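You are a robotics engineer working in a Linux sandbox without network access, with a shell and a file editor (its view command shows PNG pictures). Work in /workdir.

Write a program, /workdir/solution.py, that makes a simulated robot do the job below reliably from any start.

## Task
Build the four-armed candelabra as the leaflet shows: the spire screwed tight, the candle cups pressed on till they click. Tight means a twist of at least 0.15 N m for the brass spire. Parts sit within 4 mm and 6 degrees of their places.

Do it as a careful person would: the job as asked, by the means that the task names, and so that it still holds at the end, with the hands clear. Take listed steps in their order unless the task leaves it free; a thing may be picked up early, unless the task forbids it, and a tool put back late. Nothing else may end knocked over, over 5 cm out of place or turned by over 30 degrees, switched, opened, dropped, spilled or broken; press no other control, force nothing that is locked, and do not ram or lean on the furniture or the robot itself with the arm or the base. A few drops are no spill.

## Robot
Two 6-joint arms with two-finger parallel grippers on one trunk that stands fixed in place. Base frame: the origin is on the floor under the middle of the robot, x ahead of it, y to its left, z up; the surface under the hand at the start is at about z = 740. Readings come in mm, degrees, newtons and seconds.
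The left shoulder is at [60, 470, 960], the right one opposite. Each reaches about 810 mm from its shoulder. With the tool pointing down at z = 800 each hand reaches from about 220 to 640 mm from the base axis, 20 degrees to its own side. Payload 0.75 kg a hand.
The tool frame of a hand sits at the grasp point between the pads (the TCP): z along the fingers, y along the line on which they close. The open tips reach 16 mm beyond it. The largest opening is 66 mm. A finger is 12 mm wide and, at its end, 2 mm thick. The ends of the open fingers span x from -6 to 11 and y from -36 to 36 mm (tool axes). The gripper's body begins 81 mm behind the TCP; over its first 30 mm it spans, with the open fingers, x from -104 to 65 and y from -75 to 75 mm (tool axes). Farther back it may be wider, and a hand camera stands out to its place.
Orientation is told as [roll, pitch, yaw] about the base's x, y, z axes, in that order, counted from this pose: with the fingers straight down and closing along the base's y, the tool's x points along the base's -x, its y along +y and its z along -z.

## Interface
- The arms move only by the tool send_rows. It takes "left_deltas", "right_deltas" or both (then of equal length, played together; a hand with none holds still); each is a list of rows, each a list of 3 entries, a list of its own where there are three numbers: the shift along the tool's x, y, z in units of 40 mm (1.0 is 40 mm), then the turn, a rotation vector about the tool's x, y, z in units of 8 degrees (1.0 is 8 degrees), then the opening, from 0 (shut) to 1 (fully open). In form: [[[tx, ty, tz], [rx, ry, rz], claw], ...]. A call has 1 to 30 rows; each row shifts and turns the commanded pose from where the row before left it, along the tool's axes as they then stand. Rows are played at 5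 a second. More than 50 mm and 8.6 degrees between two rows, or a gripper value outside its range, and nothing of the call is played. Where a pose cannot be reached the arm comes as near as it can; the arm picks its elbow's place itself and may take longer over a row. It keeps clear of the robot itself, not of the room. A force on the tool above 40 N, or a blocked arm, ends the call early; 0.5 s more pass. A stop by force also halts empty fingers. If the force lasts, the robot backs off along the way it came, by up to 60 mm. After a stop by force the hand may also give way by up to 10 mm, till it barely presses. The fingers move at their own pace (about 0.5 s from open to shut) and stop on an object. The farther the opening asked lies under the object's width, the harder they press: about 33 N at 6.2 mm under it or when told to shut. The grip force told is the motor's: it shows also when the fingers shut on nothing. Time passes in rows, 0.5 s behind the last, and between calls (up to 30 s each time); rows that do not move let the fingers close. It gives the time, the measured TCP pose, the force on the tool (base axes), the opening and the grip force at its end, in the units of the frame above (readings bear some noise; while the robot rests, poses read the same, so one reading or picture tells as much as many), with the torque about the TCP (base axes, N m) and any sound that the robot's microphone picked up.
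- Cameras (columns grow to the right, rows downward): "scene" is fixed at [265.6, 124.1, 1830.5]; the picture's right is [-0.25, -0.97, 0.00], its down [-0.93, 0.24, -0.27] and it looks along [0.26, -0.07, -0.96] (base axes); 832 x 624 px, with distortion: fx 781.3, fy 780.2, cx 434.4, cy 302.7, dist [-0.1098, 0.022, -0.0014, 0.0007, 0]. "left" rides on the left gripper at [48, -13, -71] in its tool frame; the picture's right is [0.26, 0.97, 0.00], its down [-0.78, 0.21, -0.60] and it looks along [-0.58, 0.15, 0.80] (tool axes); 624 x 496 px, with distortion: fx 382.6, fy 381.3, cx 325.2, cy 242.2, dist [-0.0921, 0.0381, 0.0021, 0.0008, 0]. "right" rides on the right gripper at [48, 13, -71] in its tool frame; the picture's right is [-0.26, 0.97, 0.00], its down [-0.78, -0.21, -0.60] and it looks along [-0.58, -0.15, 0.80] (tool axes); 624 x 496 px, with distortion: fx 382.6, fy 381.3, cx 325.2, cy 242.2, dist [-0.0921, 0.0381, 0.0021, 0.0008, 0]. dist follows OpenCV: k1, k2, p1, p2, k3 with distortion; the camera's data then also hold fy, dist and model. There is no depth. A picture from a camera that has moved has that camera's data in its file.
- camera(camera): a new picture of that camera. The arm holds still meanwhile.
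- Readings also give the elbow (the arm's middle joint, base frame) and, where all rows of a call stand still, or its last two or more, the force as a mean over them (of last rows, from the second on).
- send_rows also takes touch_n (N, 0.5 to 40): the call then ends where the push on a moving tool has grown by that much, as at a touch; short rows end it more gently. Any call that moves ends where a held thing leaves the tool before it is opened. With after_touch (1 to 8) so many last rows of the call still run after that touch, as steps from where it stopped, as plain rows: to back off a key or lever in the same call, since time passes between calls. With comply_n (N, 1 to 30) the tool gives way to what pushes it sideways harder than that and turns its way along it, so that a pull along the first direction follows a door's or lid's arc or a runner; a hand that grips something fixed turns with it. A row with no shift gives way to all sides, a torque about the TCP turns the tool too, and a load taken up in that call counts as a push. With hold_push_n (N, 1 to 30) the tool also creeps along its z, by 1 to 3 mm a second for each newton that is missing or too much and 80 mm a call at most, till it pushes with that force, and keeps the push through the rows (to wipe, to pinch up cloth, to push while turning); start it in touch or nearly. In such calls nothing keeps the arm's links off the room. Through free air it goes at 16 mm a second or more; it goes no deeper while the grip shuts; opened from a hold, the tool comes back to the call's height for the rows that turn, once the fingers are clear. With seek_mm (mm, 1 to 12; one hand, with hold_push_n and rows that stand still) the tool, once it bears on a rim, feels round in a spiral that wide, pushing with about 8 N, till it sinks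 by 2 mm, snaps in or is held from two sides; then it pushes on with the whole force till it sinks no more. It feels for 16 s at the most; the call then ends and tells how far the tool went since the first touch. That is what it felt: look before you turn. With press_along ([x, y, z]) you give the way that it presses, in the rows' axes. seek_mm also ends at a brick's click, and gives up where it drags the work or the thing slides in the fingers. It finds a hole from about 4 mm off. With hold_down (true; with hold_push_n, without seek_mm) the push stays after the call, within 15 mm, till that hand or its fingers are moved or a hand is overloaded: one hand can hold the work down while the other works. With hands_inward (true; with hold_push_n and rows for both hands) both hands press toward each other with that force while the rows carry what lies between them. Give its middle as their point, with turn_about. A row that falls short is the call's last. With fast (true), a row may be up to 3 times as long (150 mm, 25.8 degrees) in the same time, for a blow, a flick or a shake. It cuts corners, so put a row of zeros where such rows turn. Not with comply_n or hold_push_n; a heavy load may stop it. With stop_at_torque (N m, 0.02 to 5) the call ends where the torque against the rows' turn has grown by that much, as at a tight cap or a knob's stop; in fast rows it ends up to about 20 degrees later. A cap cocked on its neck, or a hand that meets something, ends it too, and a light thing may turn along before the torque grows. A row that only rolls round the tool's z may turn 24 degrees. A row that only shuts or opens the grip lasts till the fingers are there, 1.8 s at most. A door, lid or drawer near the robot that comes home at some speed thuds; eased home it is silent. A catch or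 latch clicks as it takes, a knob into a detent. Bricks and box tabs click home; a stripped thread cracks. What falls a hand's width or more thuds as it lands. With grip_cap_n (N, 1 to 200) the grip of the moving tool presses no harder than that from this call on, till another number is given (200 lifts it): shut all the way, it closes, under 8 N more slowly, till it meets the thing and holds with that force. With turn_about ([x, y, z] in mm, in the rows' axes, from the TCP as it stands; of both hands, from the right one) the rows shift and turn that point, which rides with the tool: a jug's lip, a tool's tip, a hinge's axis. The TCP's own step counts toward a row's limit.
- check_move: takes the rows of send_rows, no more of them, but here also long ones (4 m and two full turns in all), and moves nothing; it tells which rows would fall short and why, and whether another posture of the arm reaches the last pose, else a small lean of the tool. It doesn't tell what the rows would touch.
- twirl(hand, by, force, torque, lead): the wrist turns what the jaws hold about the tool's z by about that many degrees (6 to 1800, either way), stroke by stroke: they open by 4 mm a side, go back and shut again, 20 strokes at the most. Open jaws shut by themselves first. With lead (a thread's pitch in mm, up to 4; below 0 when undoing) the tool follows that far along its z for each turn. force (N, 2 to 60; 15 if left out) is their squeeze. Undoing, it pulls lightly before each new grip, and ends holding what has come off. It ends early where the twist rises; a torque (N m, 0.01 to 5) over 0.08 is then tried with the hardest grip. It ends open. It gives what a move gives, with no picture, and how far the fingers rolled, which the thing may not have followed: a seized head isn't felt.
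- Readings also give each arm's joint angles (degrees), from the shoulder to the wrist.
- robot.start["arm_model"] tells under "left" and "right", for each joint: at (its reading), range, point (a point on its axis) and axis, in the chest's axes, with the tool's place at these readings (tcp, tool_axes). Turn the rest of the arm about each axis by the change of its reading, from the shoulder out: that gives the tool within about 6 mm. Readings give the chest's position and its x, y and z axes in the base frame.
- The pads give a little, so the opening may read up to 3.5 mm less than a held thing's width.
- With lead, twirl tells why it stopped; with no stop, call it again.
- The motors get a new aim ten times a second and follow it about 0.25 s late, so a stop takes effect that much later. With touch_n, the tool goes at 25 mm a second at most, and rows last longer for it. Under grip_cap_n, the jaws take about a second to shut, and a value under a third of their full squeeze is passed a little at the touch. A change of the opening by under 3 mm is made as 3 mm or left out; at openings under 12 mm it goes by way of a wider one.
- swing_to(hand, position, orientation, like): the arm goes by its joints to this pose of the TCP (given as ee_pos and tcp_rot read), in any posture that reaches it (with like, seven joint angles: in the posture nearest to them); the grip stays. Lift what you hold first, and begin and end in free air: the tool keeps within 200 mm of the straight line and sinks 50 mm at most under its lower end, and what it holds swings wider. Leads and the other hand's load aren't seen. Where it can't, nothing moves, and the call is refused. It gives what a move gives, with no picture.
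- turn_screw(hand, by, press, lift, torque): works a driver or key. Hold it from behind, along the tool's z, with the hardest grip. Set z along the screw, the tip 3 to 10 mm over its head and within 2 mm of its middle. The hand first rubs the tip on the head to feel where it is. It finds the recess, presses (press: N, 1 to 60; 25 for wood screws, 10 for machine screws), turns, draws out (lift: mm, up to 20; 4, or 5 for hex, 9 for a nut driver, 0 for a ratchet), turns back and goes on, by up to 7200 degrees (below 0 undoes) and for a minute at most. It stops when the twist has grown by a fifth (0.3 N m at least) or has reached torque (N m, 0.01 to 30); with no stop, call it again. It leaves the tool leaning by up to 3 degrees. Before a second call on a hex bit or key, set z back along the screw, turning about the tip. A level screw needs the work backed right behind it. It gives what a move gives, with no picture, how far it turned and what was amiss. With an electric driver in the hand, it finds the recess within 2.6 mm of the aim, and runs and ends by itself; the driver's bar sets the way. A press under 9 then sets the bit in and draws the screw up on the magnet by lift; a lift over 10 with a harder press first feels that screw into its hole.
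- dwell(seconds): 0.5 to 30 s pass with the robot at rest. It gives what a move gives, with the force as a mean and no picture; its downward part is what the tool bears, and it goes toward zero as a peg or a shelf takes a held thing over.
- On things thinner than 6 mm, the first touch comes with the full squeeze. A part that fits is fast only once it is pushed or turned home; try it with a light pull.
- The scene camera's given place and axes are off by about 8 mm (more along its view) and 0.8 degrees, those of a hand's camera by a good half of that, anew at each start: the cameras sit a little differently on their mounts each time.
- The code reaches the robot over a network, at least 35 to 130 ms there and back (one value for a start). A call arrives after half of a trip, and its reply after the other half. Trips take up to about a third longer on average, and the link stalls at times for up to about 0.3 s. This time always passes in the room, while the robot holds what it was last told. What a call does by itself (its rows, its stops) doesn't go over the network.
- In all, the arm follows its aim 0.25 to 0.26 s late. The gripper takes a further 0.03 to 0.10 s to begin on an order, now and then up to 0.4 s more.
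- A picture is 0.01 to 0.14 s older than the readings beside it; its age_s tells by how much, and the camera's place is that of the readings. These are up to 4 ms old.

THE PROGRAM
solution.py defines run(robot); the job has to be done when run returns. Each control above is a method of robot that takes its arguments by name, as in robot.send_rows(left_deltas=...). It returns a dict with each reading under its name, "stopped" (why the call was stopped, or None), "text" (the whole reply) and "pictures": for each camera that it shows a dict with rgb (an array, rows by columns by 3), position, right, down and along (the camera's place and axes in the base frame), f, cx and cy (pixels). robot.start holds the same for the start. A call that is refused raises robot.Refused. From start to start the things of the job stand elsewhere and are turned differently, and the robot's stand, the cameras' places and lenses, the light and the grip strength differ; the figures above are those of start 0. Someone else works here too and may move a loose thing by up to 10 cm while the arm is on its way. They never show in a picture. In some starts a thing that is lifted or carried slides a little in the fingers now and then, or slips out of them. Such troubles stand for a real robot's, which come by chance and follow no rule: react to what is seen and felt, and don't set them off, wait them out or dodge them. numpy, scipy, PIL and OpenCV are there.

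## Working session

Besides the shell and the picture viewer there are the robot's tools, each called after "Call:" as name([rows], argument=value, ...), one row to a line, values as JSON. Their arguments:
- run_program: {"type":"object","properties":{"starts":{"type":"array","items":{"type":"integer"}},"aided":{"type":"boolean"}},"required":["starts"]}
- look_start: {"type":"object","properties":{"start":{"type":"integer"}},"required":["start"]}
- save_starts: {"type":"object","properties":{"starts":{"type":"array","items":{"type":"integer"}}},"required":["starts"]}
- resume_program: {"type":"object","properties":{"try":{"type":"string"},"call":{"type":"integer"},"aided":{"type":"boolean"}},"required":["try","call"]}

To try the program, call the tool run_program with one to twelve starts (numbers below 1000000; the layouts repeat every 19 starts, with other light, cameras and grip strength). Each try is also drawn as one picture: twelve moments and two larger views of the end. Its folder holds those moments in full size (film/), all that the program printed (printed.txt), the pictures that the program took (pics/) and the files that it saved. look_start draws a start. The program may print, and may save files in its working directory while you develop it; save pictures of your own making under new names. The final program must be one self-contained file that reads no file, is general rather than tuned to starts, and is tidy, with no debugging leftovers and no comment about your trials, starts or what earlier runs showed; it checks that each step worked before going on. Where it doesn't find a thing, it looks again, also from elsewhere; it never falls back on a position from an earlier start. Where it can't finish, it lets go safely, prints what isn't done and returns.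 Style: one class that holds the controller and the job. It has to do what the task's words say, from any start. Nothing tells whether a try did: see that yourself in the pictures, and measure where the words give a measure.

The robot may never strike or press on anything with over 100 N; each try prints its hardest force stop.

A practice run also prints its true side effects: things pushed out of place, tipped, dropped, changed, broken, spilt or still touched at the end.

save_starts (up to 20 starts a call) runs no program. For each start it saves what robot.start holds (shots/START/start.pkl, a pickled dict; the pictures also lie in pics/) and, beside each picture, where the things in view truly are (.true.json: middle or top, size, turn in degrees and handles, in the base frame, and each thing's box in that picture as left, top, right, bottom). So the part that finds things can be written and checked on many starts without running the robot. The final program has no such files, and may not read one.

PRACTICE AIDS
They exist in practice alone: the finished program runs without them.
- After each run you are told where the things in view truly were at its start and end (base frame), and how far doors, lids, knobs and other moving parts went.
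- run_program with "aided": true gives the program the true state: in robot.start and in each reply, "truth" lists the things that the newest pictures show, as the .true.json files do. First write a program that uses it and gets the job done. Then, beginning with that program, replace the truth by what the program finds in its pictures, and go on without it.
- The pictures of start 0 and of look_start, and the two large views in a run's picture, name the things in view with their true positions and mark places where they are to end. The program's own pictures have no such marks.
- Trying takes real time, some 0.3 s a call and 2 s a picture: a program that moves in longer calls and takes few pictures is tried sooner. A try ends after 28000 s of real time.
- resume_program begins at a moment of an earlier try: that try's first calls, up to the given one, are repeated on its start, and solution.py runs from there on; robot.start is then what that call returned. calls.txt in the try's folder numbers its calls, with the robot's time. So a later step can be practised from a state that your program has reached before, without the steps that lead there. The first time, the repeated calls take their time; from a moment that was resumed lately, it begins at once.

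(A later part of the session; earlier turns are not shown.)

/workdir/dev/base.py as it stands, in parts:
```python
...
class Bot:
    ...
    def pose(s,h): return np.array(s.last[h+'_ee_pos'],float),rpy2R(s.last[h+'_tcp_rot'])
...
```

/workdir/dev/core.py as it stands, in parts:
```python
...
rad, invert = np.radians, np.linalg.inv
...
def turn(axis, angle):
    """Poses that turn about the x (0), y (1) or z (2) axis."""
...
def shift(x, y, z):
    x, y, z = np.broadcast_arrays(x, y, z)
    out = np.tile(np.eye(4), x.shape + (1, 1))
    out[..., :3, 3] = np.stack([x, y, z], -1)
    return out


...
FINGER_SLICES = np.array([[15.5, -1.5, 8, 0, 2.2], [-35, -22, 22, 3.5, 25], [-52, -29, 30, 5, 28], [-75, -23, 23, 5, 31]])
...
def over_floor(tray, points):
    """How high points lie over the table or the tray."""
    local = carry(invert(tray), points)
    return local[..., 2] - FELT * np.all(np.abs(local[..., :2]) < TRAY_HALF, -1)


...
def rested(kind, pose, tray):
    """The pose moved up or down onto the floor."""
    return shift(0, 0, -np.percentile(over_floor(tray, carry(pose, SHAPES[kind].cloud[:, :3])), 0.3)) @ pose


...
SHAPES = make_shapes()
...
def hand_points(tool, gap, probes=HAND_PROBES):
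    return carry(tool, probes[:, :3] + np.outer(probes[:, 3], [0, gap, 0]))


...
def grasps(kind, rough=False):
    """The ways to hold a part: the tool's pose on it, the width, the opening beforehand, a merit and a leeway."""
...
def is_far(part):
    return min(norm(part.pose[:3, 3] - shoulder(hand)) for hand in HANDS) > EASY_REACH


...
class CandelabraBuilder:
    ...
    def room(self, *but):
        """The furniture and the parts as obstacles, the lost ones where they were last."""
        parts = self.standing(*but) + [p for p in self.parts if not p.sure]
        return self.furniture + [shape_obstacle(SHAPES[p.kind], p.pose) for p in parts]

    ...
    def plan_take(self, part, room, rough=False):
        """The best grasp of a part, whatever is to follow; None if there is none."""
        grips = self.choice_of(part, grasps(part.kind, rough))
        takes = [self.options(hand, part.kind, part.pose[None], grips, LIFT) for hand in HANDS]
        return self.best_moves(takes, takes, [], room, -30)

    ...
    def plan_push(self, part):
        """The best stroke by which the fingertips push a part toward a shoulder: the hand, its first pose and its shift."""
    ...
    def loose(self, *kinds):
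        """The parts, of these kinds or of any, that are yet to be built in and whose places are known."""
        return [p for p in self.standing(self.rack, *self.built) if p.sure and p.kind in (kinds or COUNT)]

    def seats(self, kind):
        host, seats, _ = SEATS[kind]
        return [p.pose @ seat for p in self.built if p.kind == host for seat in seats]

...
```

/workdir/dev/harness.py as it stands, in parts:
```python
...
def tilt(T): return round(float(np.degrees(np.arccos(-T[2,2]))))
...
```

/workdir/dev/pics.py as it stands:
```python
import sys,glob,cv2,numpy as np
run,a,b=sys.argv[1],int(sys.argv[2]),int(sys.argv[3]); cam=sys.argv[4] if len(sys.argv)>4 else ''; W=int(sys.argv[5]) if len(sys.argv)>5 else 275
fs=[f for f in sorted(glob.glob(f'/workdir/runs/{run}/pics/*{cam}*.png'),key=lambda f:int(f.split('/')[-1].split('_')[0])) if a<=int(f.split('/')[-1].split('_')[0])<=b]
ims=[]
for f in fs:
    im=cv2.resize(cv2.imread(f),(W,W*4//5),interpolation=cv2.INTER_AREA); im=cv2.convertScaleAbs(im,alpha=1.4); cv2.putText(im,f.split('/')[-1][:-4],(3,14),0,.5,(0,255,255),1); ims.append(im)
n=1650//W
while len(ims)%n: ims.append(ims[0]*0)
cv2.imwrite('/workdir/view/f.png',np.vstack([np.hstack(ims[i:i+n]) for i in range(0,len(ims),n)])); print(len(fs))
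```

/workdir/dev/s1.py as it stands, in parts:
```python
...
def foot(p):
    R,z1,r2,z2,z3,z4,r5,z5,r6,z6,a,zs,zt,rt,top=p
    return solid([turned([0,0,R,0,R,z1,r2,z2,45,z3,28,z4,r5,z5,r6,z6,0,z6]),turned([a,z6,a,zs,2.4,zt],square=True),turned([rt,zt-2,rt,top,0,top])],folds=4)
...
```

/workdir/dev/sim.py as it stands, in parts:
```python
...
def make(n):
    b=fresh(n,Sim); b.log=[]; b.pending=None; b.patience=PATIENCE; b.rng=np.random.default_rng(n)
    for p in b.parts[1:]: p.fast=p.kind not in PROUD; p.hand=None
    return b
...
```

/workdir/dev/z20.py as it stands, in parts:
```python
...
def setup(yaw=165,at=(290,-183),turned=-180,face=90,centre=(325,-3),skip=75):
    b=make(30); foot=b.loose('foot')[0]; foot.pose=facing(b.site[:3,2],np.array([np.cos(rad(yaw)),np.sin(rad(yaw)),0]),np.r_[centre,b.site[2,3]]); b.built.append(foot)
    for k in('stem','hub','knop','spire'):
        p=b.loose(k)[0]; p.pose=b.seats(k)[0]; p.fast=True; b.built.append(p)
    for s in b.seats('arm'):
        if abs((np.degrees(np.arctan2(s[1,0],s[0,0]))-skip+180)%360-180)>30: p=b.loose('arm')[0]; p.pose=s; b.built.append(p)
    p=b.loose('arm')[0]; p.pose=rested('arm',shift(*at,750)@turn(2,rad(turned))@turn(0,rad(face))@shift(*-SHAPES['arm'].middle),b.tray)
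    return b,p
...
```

View /workdir/view/a.png

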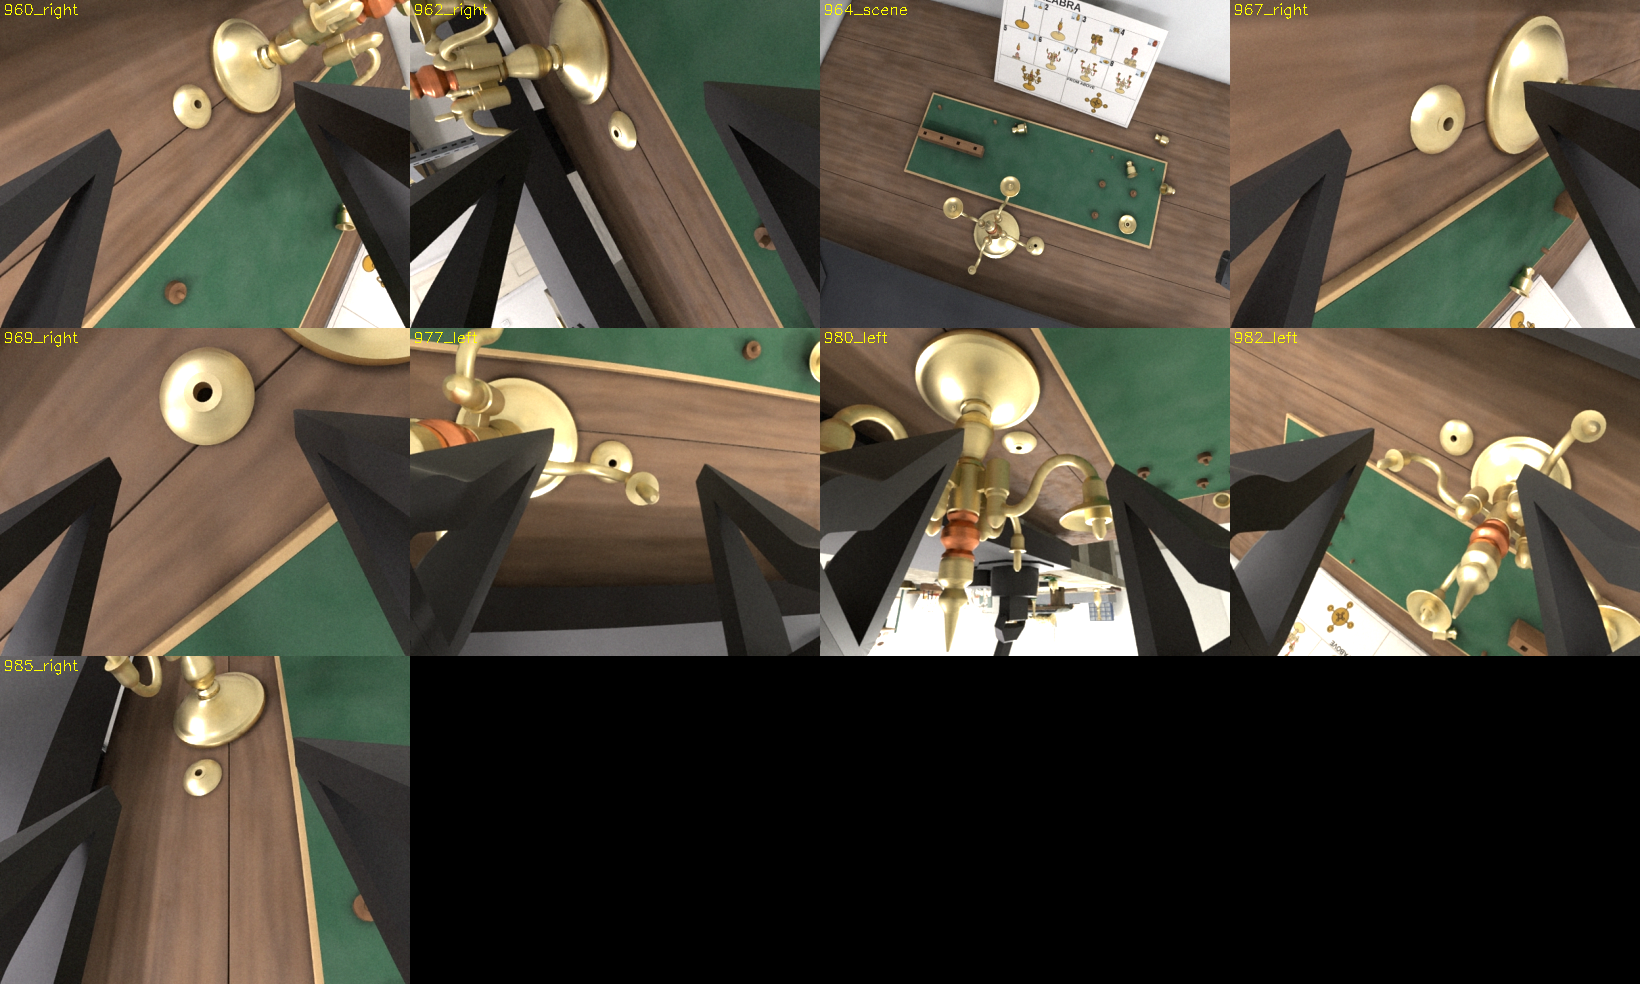

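View /workdir/view/b.png

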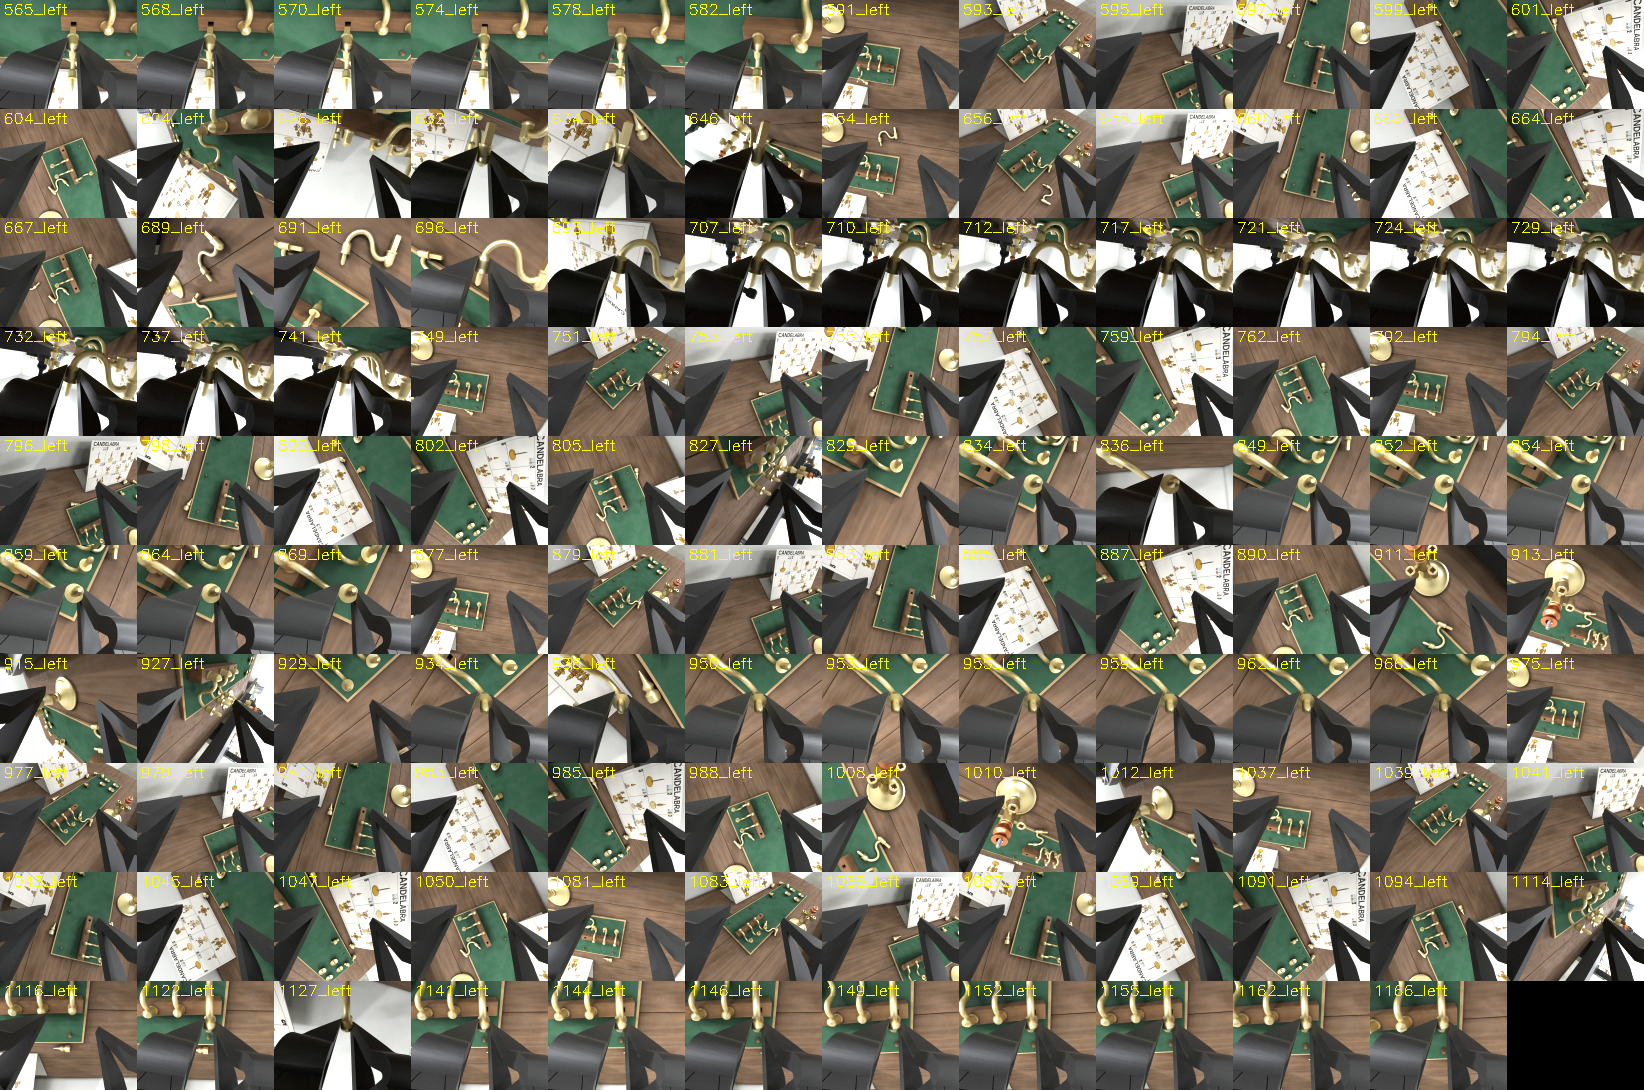

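```bash
cd /workdir/dev; cat > z22.py <<'E'
from z20 import *
import sys
if sys.argv[1]=='pan':
    b,p=setup(yaw=-99,centre=(331,0),skip=0); b.parts=[q for q in b.parts if q is not p]; pan=b.loose('pan')[0]
    for at in [(314,-101),(274,-74),(350,-100),(300,-130)]:
      for dz in (-2,-1,0,1.5):
        pan.pose=shift(0,0,dz)@rested('pan',shift(*at,750)@turn(0,np.pi),b.tray); out=[]
        for rough in(False,True):
            m=b.plan_take(pan,b.room(pan),rough); out.append(m and (m.hand,round(m.score,1),tilt(pan.pose@m.grasp),round(float(over_floor(b.tray,hand_points(pan.pose@m.grasp,m.opening)).min()),1),round(m.width,1)))
        print(at,dz,out,flush=True)
    print(FINGER_SLICES, [len(grasps('pan',r)) for r in (False,True)])
else:
    b=make(24); foot=b.loose('foot')[0]; foot.pose=b.site; b.built.append(foot)
    for k in('stem','hub','knop'):
        p=b.loose(k)[0]; p.pose=b.seats(k)[0]; b.built.append(p)
    arms=b.loose('arm'); print([a.pose[:3,3].round() for a in arms]); 
    for a in arms:
        if a.pose[2,2]<.9 and a.pose[1,3]>280: a.pose=b.rack.pose@shift(0,75,0)@turn(2,np.pi)
    p=b.loose('spire')[0]
    for at,yaw in(((668,349),-152),((668,349),28),((668,349),-62),((668,349),118),((668,349),90),((668,349),-90)):
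        p.pose=rested('spire',shift(*at,750)@turn(2,rad(yaw))@turn(1,rad(95))@shift(*-SHAPES['spire'].middle),b.tray); out=[]
        for room in(b.furniture,b.room(p)):
          for rough in(False,True):
            m=b.plan_take(p,room,rough); out.append(m and (m.hand[0],round(m.score,1),tilt(p.pose@m.grasp),m.grasp[:3,3].round()))
        s=b.plan_push(p); print(at,yaw,is_far(p),out,'push',s and s[2].round(),flush=True)
E
(timeout 100 python z22.py pan & timeout 100 python z22.py spire > /tmp/sp.txt; wait); cat /tmp/sp.txt; cd ..; grep -h -A4 "take pan" runs/039_start10[19]/log.txt runs/04[01]*/log.txt | grep -A4 "take pan.* z\?at \[[^]]* -[0-9]*\.\]" | cut -c1-150 | head -60
```

```text
(314, -101) -2 [None, None]
(314, -101) -1 [None, None]
(314, -101) 0 [None, None]
(314, -101) 1.5 [None, None]
(274, -74) -2 [None, None]
(274, -74) -1 [None, None]
(274, -74) 0 [None, None]
(274, -74) 1.5 [None, None]
(350, -100) -2 [None, None]
(350, -100) -1 [None, None]
(350, -100) 0 [None, None]
(350, -100) 1.5 [None, ('right', np.float64(-2.0), 30, -0.4, np.float64(47.3))]
(300, -130) -2 [None, None]
(300, -130) -1 [None, None]
(300, -130) 0 [None, None]
(300, -130) 1.5 [None, ('right', np.float64(-2.3), 40, -0.9, np.float64(47.3))]
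[[ 15.5  -1.5   8.    0.    2.2]
 [-35.  -22.   22.    3.5  25. ]
 [-52.  -29.   30.    5.   28. ]
 [-75.  -23.   23.    5.   31. ]] [136, 306]
[array([407., 162., 754.]), array([538., 346., 759.]), array([532., 212., 784.]), array([532., 262., 784.])]
(668, 349) -152 True [('l', np.float64(0.5), 25, array([-5.,  0., 13.])), ('l', np.float64(0.3), 35, array([-5., -0., 12.])), ('l', np.float64(0.5), 35, array([-7.,  0.,  8.])), ('l', np.float64(0.3), 25, array([-9., -0.,  5.]))] push [-132.   79.   -1.]
(668, 349) 28 False [('l', np.float64(0.5), 18, array([-7.,  1., 27.])), ('l', np.float64(0.4), 18, array([-8.,  1., 26.])), ('l', np.float64(0.5), 18, array([-7.,  1., 27.])), ('l', np.float64(0.4), 18, array([-8.,  1., 26.]))] push [-141.   40.   -1.]
(668, 349) -62 False [('l', np.float64(0.3), 25, array([-4.,  0.,  2.])), ('l', np.float64(0.3), 35, array([-8., -0.,  6.])), ('l', np.float64(0.3), 25, array([-4.,  0.,  2.])), ('l', np.float64(0.3), 35, array([-8., -0.,  6.]))] push [-141.   40.   -1.]
(668, 349) 118 True [('l', np.float64(-1.4), 56, array([-10.,  -2.,  15.])), ('l', np.float64(-0.3), 24, array([-9., -1.,  5.])), ('l', np.float64(-1.4), 56, array([-10.,  -2.,  15.])), ('l', np.float64(-0.3), 24, array([-9., -1.,  5.]))] push [-107.  111.   -1.]
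(668, 349) 90 True [('l', np.float64(-1.4), 11, array([-12.,   2.,  11.])), ('l', np.float64(-0.0), 11, array([-8.,  1., 35.])), ('l', np.float64(-1.4), 11, array([-12.,   2.,  11.])), ('l', np.float64(-0.0), 11, array([-8.,  1., 35.]))] push [-148.   42.   -1.]
(668, 349) -90 True [('l', np.float64(-0.4), 11, array([-8., -1.,  7.])), ('l', np.float64(-0.1), 11, array([-7., -1.,  1.])), ('l', np.float64(-0.4), 11, array([-8., -1.,  7.])), ('l', np.float64(-0.1), 11, array([-7., -1.,  1.]))] push [-36. 143.  -0.]
[1106] take pan [275. -74. 752.] right tilt 40 at [ 5. 14. -0.] w 47.3 score -1.2 seat t=3179
[1110]   refit pan [1.14, 1.12, 0.49, 1.14] [ 0.3  0.4 -0.6][ 0.7 -0.   0. ] low 0.5
[1115] TROUBLE the pan was missed by the fingers | advance advance fetch free_up <genexpr> dislodge take take close_on close_on close_on lose
[1115] STOCK 1
[1137]   TRUTH cup []
--
[893] take pan [464.  17. 761.] left tilt 47 at [ 0. 13. -3.] w 47.4 score -2.8 seat t=2344
[899]   refit pan [1.19, 1.19, 0.44, 1.38] [0.1 0.3 1.5][-2.7  0.1 -0. ] low 1.7
[901]   refit pan [1.22, 1.22, 0.36, 1.34] [ 0.2 -0.1 -0.1][ 0.1 -0.2 -0. ] low 1.6
[904]   gripped 44.5
[906]   held pan gap 44.5 moved 5.5 sup 0.56/173 max 0.59  [4.3 0.4 2.3][ 0.5  0.9 -1. ]
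```

```bash
cd /workdir; python dev/pics.py 043_start233 1116 1127 "left" 550; grep -n "def judge" -A32 src/e_find.py; grep -n "def rested" -A10 src/*.py
```

```text
3
163:def judge(kind, pose, views, cover, tray, spans=(3, 2), budget=110):
164-    """A part fitted from this guess, with a merit that tells how well it explains the pictures."""
165-    shape = SHAPES[kind]
166-    views = best_views(views, shape, pose, 6)
167-    cover = cover[norm(cover[:, :2] - pose[:2, 3]) < 200]
168-    part = fit([belief(shape, pose, (6.0, 0.25))], views, spans, cover, budget=budget)
169-    lowest = np.percentile(over_floor(tray, carry(part.pose, shape.cloud[:, :3])), 0.5)
170-    resting = np.interp(lowest, [-9, -3, 10, 14], [0.5, 1, 1, 0.85]) * (1 + 0.03 * part.pose[2, 2] ** 9)
171-    coloured = min(1, filled(shape, part.pose, views, cover, PAINT[kind]) / 0.75)
172-    merit = part.support / USUAL_SUPPORT[kind] * min(1, part.count / 150) * coloured * resting
173-    return SimpleNamespace(kind=kind, pose=part.pose, merit=merit)
174-
175-
176-def rested(kind, pose, tray):
177-    """The pose moved up or down onto the floor."""
178-    return shift(0, 0, -np.percentile(over_floor(tray, carry(pose, SHAPES[kind].cloud[:, :3])), 0.3)) @ pose
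179-
180-
181-def look_alikes(part):
182-    """Poses at which a part looks much the same as at its own."""
183-    if part.kind == "foot":
184-        return part.pose @ turn(2, rad([0, 22.5, 45, 67.5]))
185-    waist = shift(0, 0, dict(hub=13.4, pan=9, knop=17, stem=30, cup=25).get(part.kind, 0))
186-    return [part.pose] + [part.pose @ waist @ turn(0, np.pi) @ invert(waist)] * bool(waist[2, 3])
187-
188-
189-def find_parts(views, wanted, volume, low, known, tray, least_merit):
190-    """Looks for so many parts of each kind in the volume, apart from the known ones."""
191-    found = []
192-    for part in known:
193-        carve(volume, low, SHAPES[part.kind], part.pose, 9 if part.kind == "foot" else 4)
194-    for kinds, effort, least in [(("foot", "knop"), 5, 0.7), (wanted, 4, 0.75), (wanted, 16, 0.7), (wanted, 40, 0)]:
195-        missing = {kind: wanted.get(kind, 0) - sum(p.kind == kind for p in found) for kind in kinds}
src/e_find.py:176:def rested(kind, pose, tray):
src/e_find.py-177-    """The pose moved up or down onto the floor."""
src/e_find.py-178-    return shift(0, 0, -np.percentile(over_floor(tray, carry(pose, SHAPES[kind].cloud[:, :3])), 0.3)) @ pose
src/e_find.py-179-
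src/e_find.py-180-
src/e_find.py-181-def look_alikes(part):
src/e_find.py-182-    """Poses at which a part looks much the same as at its own."""
src/e_find.py-183-    if part.kind == "foot":
src/e_find.py-184-        return part.pose @ turn(2, rad([0, 22.5, 45, 67.5]))
src/e_find.py-185-    waist = shift(0, 0, dict(hub=13.4, pan=9, knop=17, stem=30, cup=25).get(part.kind, 0))
src/e_find.py-186-    return [part.pose] + [part.pose @ waist @ turn(0, np.pi) @ invert(waist)] * bool(waist[2, 3])
```

View /workdir/view/f.png

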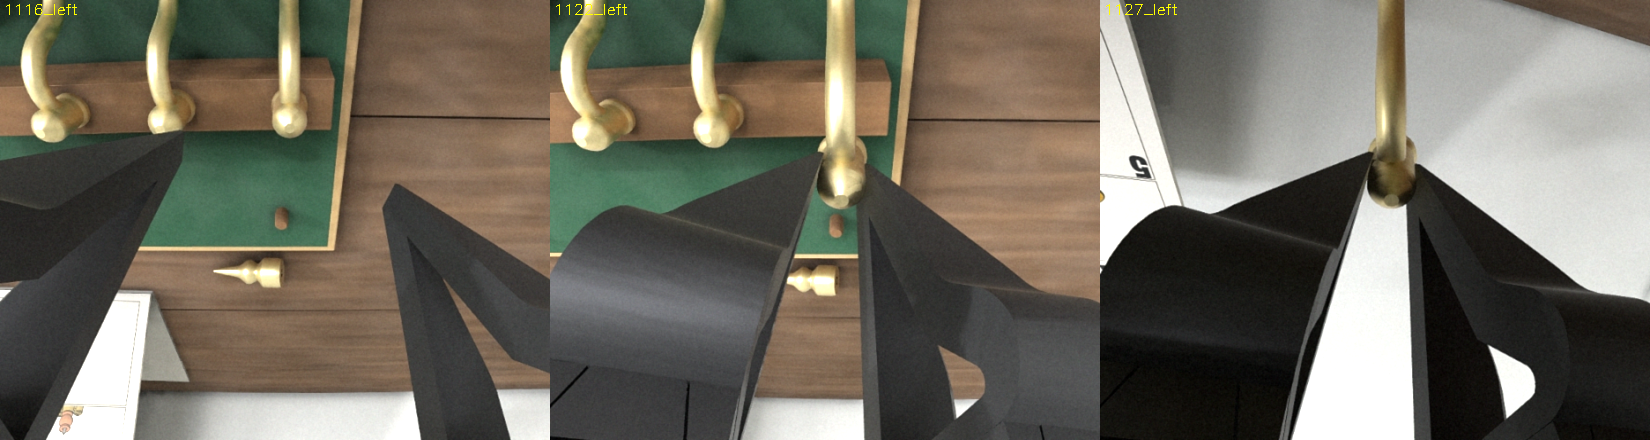

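```bash
cd /workdir; wc -l src/*.py; cat src/f_room.py
```

```text
   155 src/a_kin.py
   107 src/b_cam.py
    96 src/c_shape.py
    42 src/c_sparts.py
   219 src/d_fit.py
   235 src/e_find.py
   205 src/f_room.py
   251 src/m_ctl.py
   319 src/n_plan.py
   774 src/o_job.py
     4 src/z_run.py
  2407 total


# ---------------------------------------------------------------- room to move

FAR, FIELD_CELL, GRAZE = 30.0, 1.5, 1.5
PEG = solid([turned([4, 0, 4, 13, 0, 13])])
STAND = [((-400, -900, 0), (193, 900, 841)), ((-400, -360, 0), (100, 360, 2000)),
         ((-50, 360, 0), (170, 580, 1000)), ((-50, -580, 0), (170, -360, 1000))]


def distance_to_shape(shape, pose, points):
    if not hasattr(shape, "field"):
        shape.corner = shape.skin[:, :3].min(0) - FAR - 2
        cells = np.rint((shape.skin[:, :3] - shape.corner) / FIELD_CELL).astype(int)
        empty = np.ones(cells.max(0) + int(FAR / FIELD_CELL) + 2, bool)
        empty[tuple(cells.T)] = False
        shape.field = np.minimum(ndimage.distance_transform_edt(empty, FIELD_CELL), FAR).astype(np.float32)
    cells = np.rint((carry(invert(pose), points) - shape.corner) / FIELD_CELL).astype(int)
    return shape.field.ravel()[np.ravel_multi_index(np.moveaxis(cells, -1, 0), shape.field.shape, mode="clip")]


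def distance_to_box(frame, low, high, points):
    local = carry(invert(frame), points)
    beyond = np.maximum(low - local, local - high)
    return norm(np.maximum(beyond, 0)) + np.minimum(beyond.max(-1), 0)


def distances(room, points):
    """How far points lie from the room's boxes, shapes and robot blocks; FAR at the most."""
    flat = points.reshape(-1, 3)
    out, (x, y, z) = np.full(len(flat), FAR), flat.T.copy()
    lowest, highest = flat.min(0, initial=np.inf), flat.max(0, initial=-np.inf)
    for low, high, measure in room:
        if (low < highest).all() and (high > lowest).all():
            near = np.flatnonzero((z < high[2]) & (z > low[2]) & (x > low[0]) & (x < high[0]) & (y > low[1]) & (y < high[1]))
            if len(near):
                out[near] = np.minimum(out[near], measure(flat[near]))
    return out.reshape(points.shape[:-1])


def obstacle(corners, measure):
    return corners.min(0) - FAR, corners.max(0) + FAR, measure


def shape_obstacle(shape, pose):
    return obstacle(carry(pose, shape.cloud[:, :3]), partial(distance_to_shape, shape, pose))


def box_obstacle(frame, low, high):
    return obstacle(carry(frame, lattice(*zip(low, high))), partial(distance_to_box, frame, np.array(low), np.array(high)))


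def block_obstacle(shape, pose):
    def measure(points):
        return (carry(invert(pose), points) @ shape.planes[:, :3].T + shape.planes[:, 3]).max(1) - 8
    return obstacle(carry(pose, shape.corners), measure)


def furniture(tray, leaflet):
    boxes = [(tray, (-900, -1500, -300), (900, 1500, -GRAZE)), (tray, (*-TRAY_HALF, -9), (*TRAY_HALF, FELT - GRAZE)),
             (leaflet @ turn(1, rad(30)), (-2, -228, -10), (150, 228, 305))] + [(np.eye(4), *box) for box in STAND]
    return [box_obstacle(*box) for box in boxes] + [shape_obstacle(PEG, tray @ shift(x, y, FELT)) for x, y, _, _ in PEGS]


def hand_probes(tip_spacing, spacing):
    """Points on the shut hand: place, how each follows the opening, and the room that it needs."""
    finger = surface(FINGERS[0])
    finger = np.vstack([thinned(finger[finger[:, 2] > -6], tip_spacing), thinned(finger[finger[:, 2] <= -6], spacing / 2)])
    body = thinned(np.vstack([surface(b) for b in GRIPPER]), spacing)
    need = np.interp(finger[:, 2], [-60, -10, 10], [6, 2.5, 0.7])
    return np.vstack([np.c_[finger * [1, side, 1], np.full(len(finger), side / 2), need] for side in (1, -1)]
                     + [np.c_[body, np.tile([0, 9], (len(body), 1))]])


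HAND_PROBES, COARSE_PROBES = hand_probes(3.5, 17), hand_probes(9, 24)
HAND_CORNERS = np.insert(np.vstack([carry(pose, b.corners) for b, pose in hand_blocks(np.eye(4), 20)]), 3, 1, axis=1)
FOREARM_PROBES = thinned(surface(FOREARM_BLOCK)[surface(FOREARM_BLOCK)[:, 0] > -220], 26)


def hand_points(tool, gap, probes=HAND_PROBES):
    return carry(tool, probes[:, :3] + np.outer(probes[:, 3], [0, gap, 0]))


def spare_room(room, hand, q, gap, probes=HAND_PROBES, load=None):
    """By how much an arm, and the points that it carries, have more room than they need, at each posture."""
    _, wrist, tool = links(hand, q)
    points = [hand_points(tool, gap, probes), carry(wrist, FOREARM_PROBES)] + ([] if load is None else [carry(tool, load)])
    need = np.r_[probes[:, 4], np.full(len(FOREARM_PROBES), 12), np.zeros(0 if load is None else len(load))]
    return (distances(room, np.concatenate(points, -2)) - need).min(-1)


# ---------------------------------------------------------------- grasps

# Where a part may be taken: a place, the width there, the fingers' headings and skews in degrees, and a merit.
EVERY_WAY, SKEWED = range(0, 360, 15), range(-75, 91, 15)
GRIP_SITES = dict(
    foot=[((0, 0, 48), 7, [0], [0], 0), ((0, 0, 60), 7, [0], [0], -0.3)],
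    stem=[((0, 0, 27), 37.4, [0], [0], 0), ((0, 0, 58), 20, [0], [0], -0.8)],
    hub=[((0, 0, 33), 24.8, [0, 22, 45, 68], [0], 0), ((0, 0, 25), 24.8, [45], [0], 0),
         ((SOCKET, 0, 17), 18.8, range(0, 360, 30), [0], -0.8)],
    knop=[((0, 0, 17), 28.6, [0], [0], 0)],
    spire=[((0, 0, 8), 22.4, [0], [0], 0), ((0, 0, 12), 22.4, [0], [0], 0), ((0, 0, 26.5), 18.6, [0], [0], -0.1)],
    arm=[((0, 0, 7), 13, EVERY_WAY, [0], 0), ((0, 0, 15), 13, EVERY_WAY, [0], 0), ((PIN, 0, 14), 13.6, EVERY_WAY, [0], -1.3)],
    pan=[((0, 0, 8.7), 48.2, [0], [0], 0)],
    cup=[((0, 0, 21), 25, [0], [0], 0), ((0, 0, 29), 25, [0], [0], 0), ((0, 0, 3), 17.6, [0], [0], -0.8)])
# Grasps that are only good enough to fetch a part from an awkward place.
ROUGH_SITES = dict(
    foot=[], pan=[((x, 0, 8.7), 48, [0], [0], 0) for x in (-3.5, 3.5)], hub=[((0, 0, 20), 40, [0, 45], [90], 0)],
    stem=[((0, 0, z), width, [0], SKEWED[2:9], 0) for z, width in ((24, 38), (32, 38), (57, 24))],
    knop=[((0, 0, 17), 34, [0], SKEWED, 0)],
    spire=[((0, 0, z), width, [0], SKEWED[1:10], 0) for z, width in ((5, 24), (9, 24), (26, 19), (38, 8))],
    arm=[((x, 0, z), width, [75, 90, 105, 255, 270, 285], [skew, -skew], merit) for x, z, width, skew, merit in (
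        (0, -12, 8, 0, 0), (0, 20, 13, 0, 0), (PIN, 12, 14, 0, 0), (PIN, 33, 7, 0, -0.5), (31, 4.5, 7, 25, -0.5),
        (17, 18, 7, 90, -0.5), (52, -15, 7, 90, -0.5))],
    cup=[((0, 0, z), width, [0], SKEWED, 0) for z, width in ((5, 20), (19, 38), (23, 32), (28, 32))])
PAD_MIDDLE, LENSES = 3.0, np.array([[48.0, -13, -71], [48, 13, -71]])


def pinch(points, tool, opening):
    """Where fingers that close from this opening meet the points: the width, its middle and both contact patches."""
    x, y, z = carry(invert(tool), points).T
    low, high, slant = (np.interp(z, FINGER_SLICES[::-1, 0], FINGER_SLICES[::-1, i]) for i in (1, 2, 3))
    between = (z < 15.5) & (x > low) & (x < high) & (np.abs(y) - slant < opening / 2)
    if not between.any():
        return 0, 0, []
    x, y, z, slant = x[between], y[between], z[between], slant[between]
    ends = [np.max(side * y - slant) for side in (1, -1)]
    return sum(ends), (ends[0] - ends[1]) / 2, [np.c_[x, z][side * y - slant > end - 0.6] for side, end in zip((1, -1), ends)]


@cache
def grasps(kind, rough=False):
    """The ways to hold a part: the tool's pose on it, the width, the opening beforehand, a merit and a leeway."""
    shape, found = SHAPES[kind], []
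    points, back = thinned(shape.skin, 1.3)[:, :3], shift(0, 0, -np.arange(0, 40, 8.0))
    depths, offside, spares = ([8, 12, 14.5], 0.4, [12, 7]) if rough else ([2, 6, 9, 12], 0, [16, 11, 8])
    for place, width, headings, skews, merit in GRIP_SITES[kind] * (kind != "arm" or not rough) + ROUGH_SITES[kind] * rough:
        near = points[norm(points - place) < 50]
        for heading, skew, tilt, depth in lattice(headings, skews, range(0, 170, 10), depths):
            for roll in (0, 180):
                tool = shift(*place) @ turn(2, rad(heading)) @ turn(0, rad(skew)) @ turn(1, rad(180 + tilt)) @ turn(2, rad(roll))
                tool = tool @ shift(-PAD_MIDDLE * (kind != "spire" or tilt > 0), 0, -depth)
                gap, middle, patches = pinch(near, tool, width + 12)
                if abs(middle) > 0.7 + 10 * offside or not 0.9 * width - 1 - 20 * offside < gap < width + 7:
                    continue
                tool, contact = tool @ shift(0, middle * rough, 0), np.vstack(patches)
                askew, outermost = norm(patches[0].mean(0) - patches[1].mean(0)), max(p[:, 1].mean() for p in patches)
                if askew > max(3, offside * gap) or not -14 < outermost < 13 + 2 * rough:
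                    continue
                for opening in np.minimum(gap + np.array(spares), OPEN):
                    if distance_to_shape(shape, np.eye(4), hand_points(tool @ back, opening, COARSE_PROBES)).min() > 2.2:
                        shallow = np.interp(outermost, [-14, -4, 6, 9, 12, 15], [0.5, 0, 0, 0.25, 1.2, 2.5])
                        firm = 0.1 * min(norm(contact.std(0)), 4) - 3 * rough * askew / gap
                        blinding = np.interp(distance_to_shape(shape, np.eye(4), carry(tool, LENSES)).min(), [20, FAR], [1.5, 0])
                        found.append((tool, gap, opening, merit + firm - shallow - blinding + (opening - gap) / 25, 2.0 * rough))
                        break
    return found


def grasp_table(found):
    return SimpleNamespace(**dict(zip(("tools", "widths", "openings", "merits", "leeways"), map(np.array, zip(*found)))))


def symmetries(kind):
    return turn(2, np.arange(0, 2 * np.pi - 1e-6, 2 * np.pi / (SHAPES[kind].folds or 36)))


def nearest_like(kind, pose, other):
    """Among the poses at which a part looks as at this one, the nearest to the other."""
    folds, between = SHAPES[kind].folds, invert(pose) @ other
    angle = np.arctan2(between[..., 1, 0] - between[..., 0, 1], between[..., 0, 0] + between[..., 1, 1])
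    return pose @ turn(2, np.round(angle * folds / (2 * np.pi)) * 2 * np.pi / folds if folds else angle)


def drift(kind, pose, other):
    """How far a part moves between two poses, leaving out turns after which it looks the same."""
    return norm(carry(nearest_like(kind, pose, other), SHAPES[kind].inner) - carry(other, SHAPES[kind].inner)).max(-1)


# The leans, in degrees, at which a part rests on a flat top.
RESTS = dict(foot=[0], stem=[0, 90], hub=[0], knop=[0, 90], spire=[0, 95], arm=[90, -90], pan=[0], cup=[0, 78])
WAITING_PLACES = [(290, 120), (290, -170), (330, 290), (330, -300), (470, 0)]
MASS = dict(foot=0.6, stem=0.3, hub=0.35, knop=0.12, spire=0.08, arm=0.09, pan=0.05, cup=0.06)
STROKE, TIGHT, THREAD, PITCH, SPIRE_OPENING = rad(160), 0.15, 6.0, 1.0, 38.0
HOVER, LIFT, REGRASP, MOUTH_RANGE, PECK, PUSHING_GAP = 48.0, 40.0, 2.0, 48.0, 6.0, 13.0
EASY_REACH, UNDER_ARMS = 640.0, 92.0
JOINT_LEVERS = np.array([600.0, 600.0, 450.0, 200.0, 220.0, 120.0])


def is_far(part):
    return min(norm(part.pose[:3, 3] - shoulder(hand)) for hand in HANDS) > EASY_REACH


def remoteness(kind, pose):
    """How far a pose is from the shoulder on whose side of the tray parts of this kind mostly lie."""
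    return norm(pose[:3, 3] - shoulder("left" if kind == "arm" else "right"))


# How high a part stays before it is screwed or pressed home.
PROUD = dict(spire=THREAD, cup=7.0)
# How each part sits on its host, and how far it slides on.
SEATS = dict(stem=("foot", shift(0, 0, 34)[None], 152), hub=("foot", shift(0, 0, 100)[None], 86),
             knop=("foot", shift(0, 0, 140)[None], 46), spire=("foot", shift(0, 0, 174)[None], 12),
             arm=("hub", QUARTERS @ shift(SOCKET, 0, 26.7), TENON), pan=("arm", shift(PIN, 0, 24.6)[None], 20.8),
             cup=("arm", shift(PIN, 0, 34.6)[None], 10.8))
```

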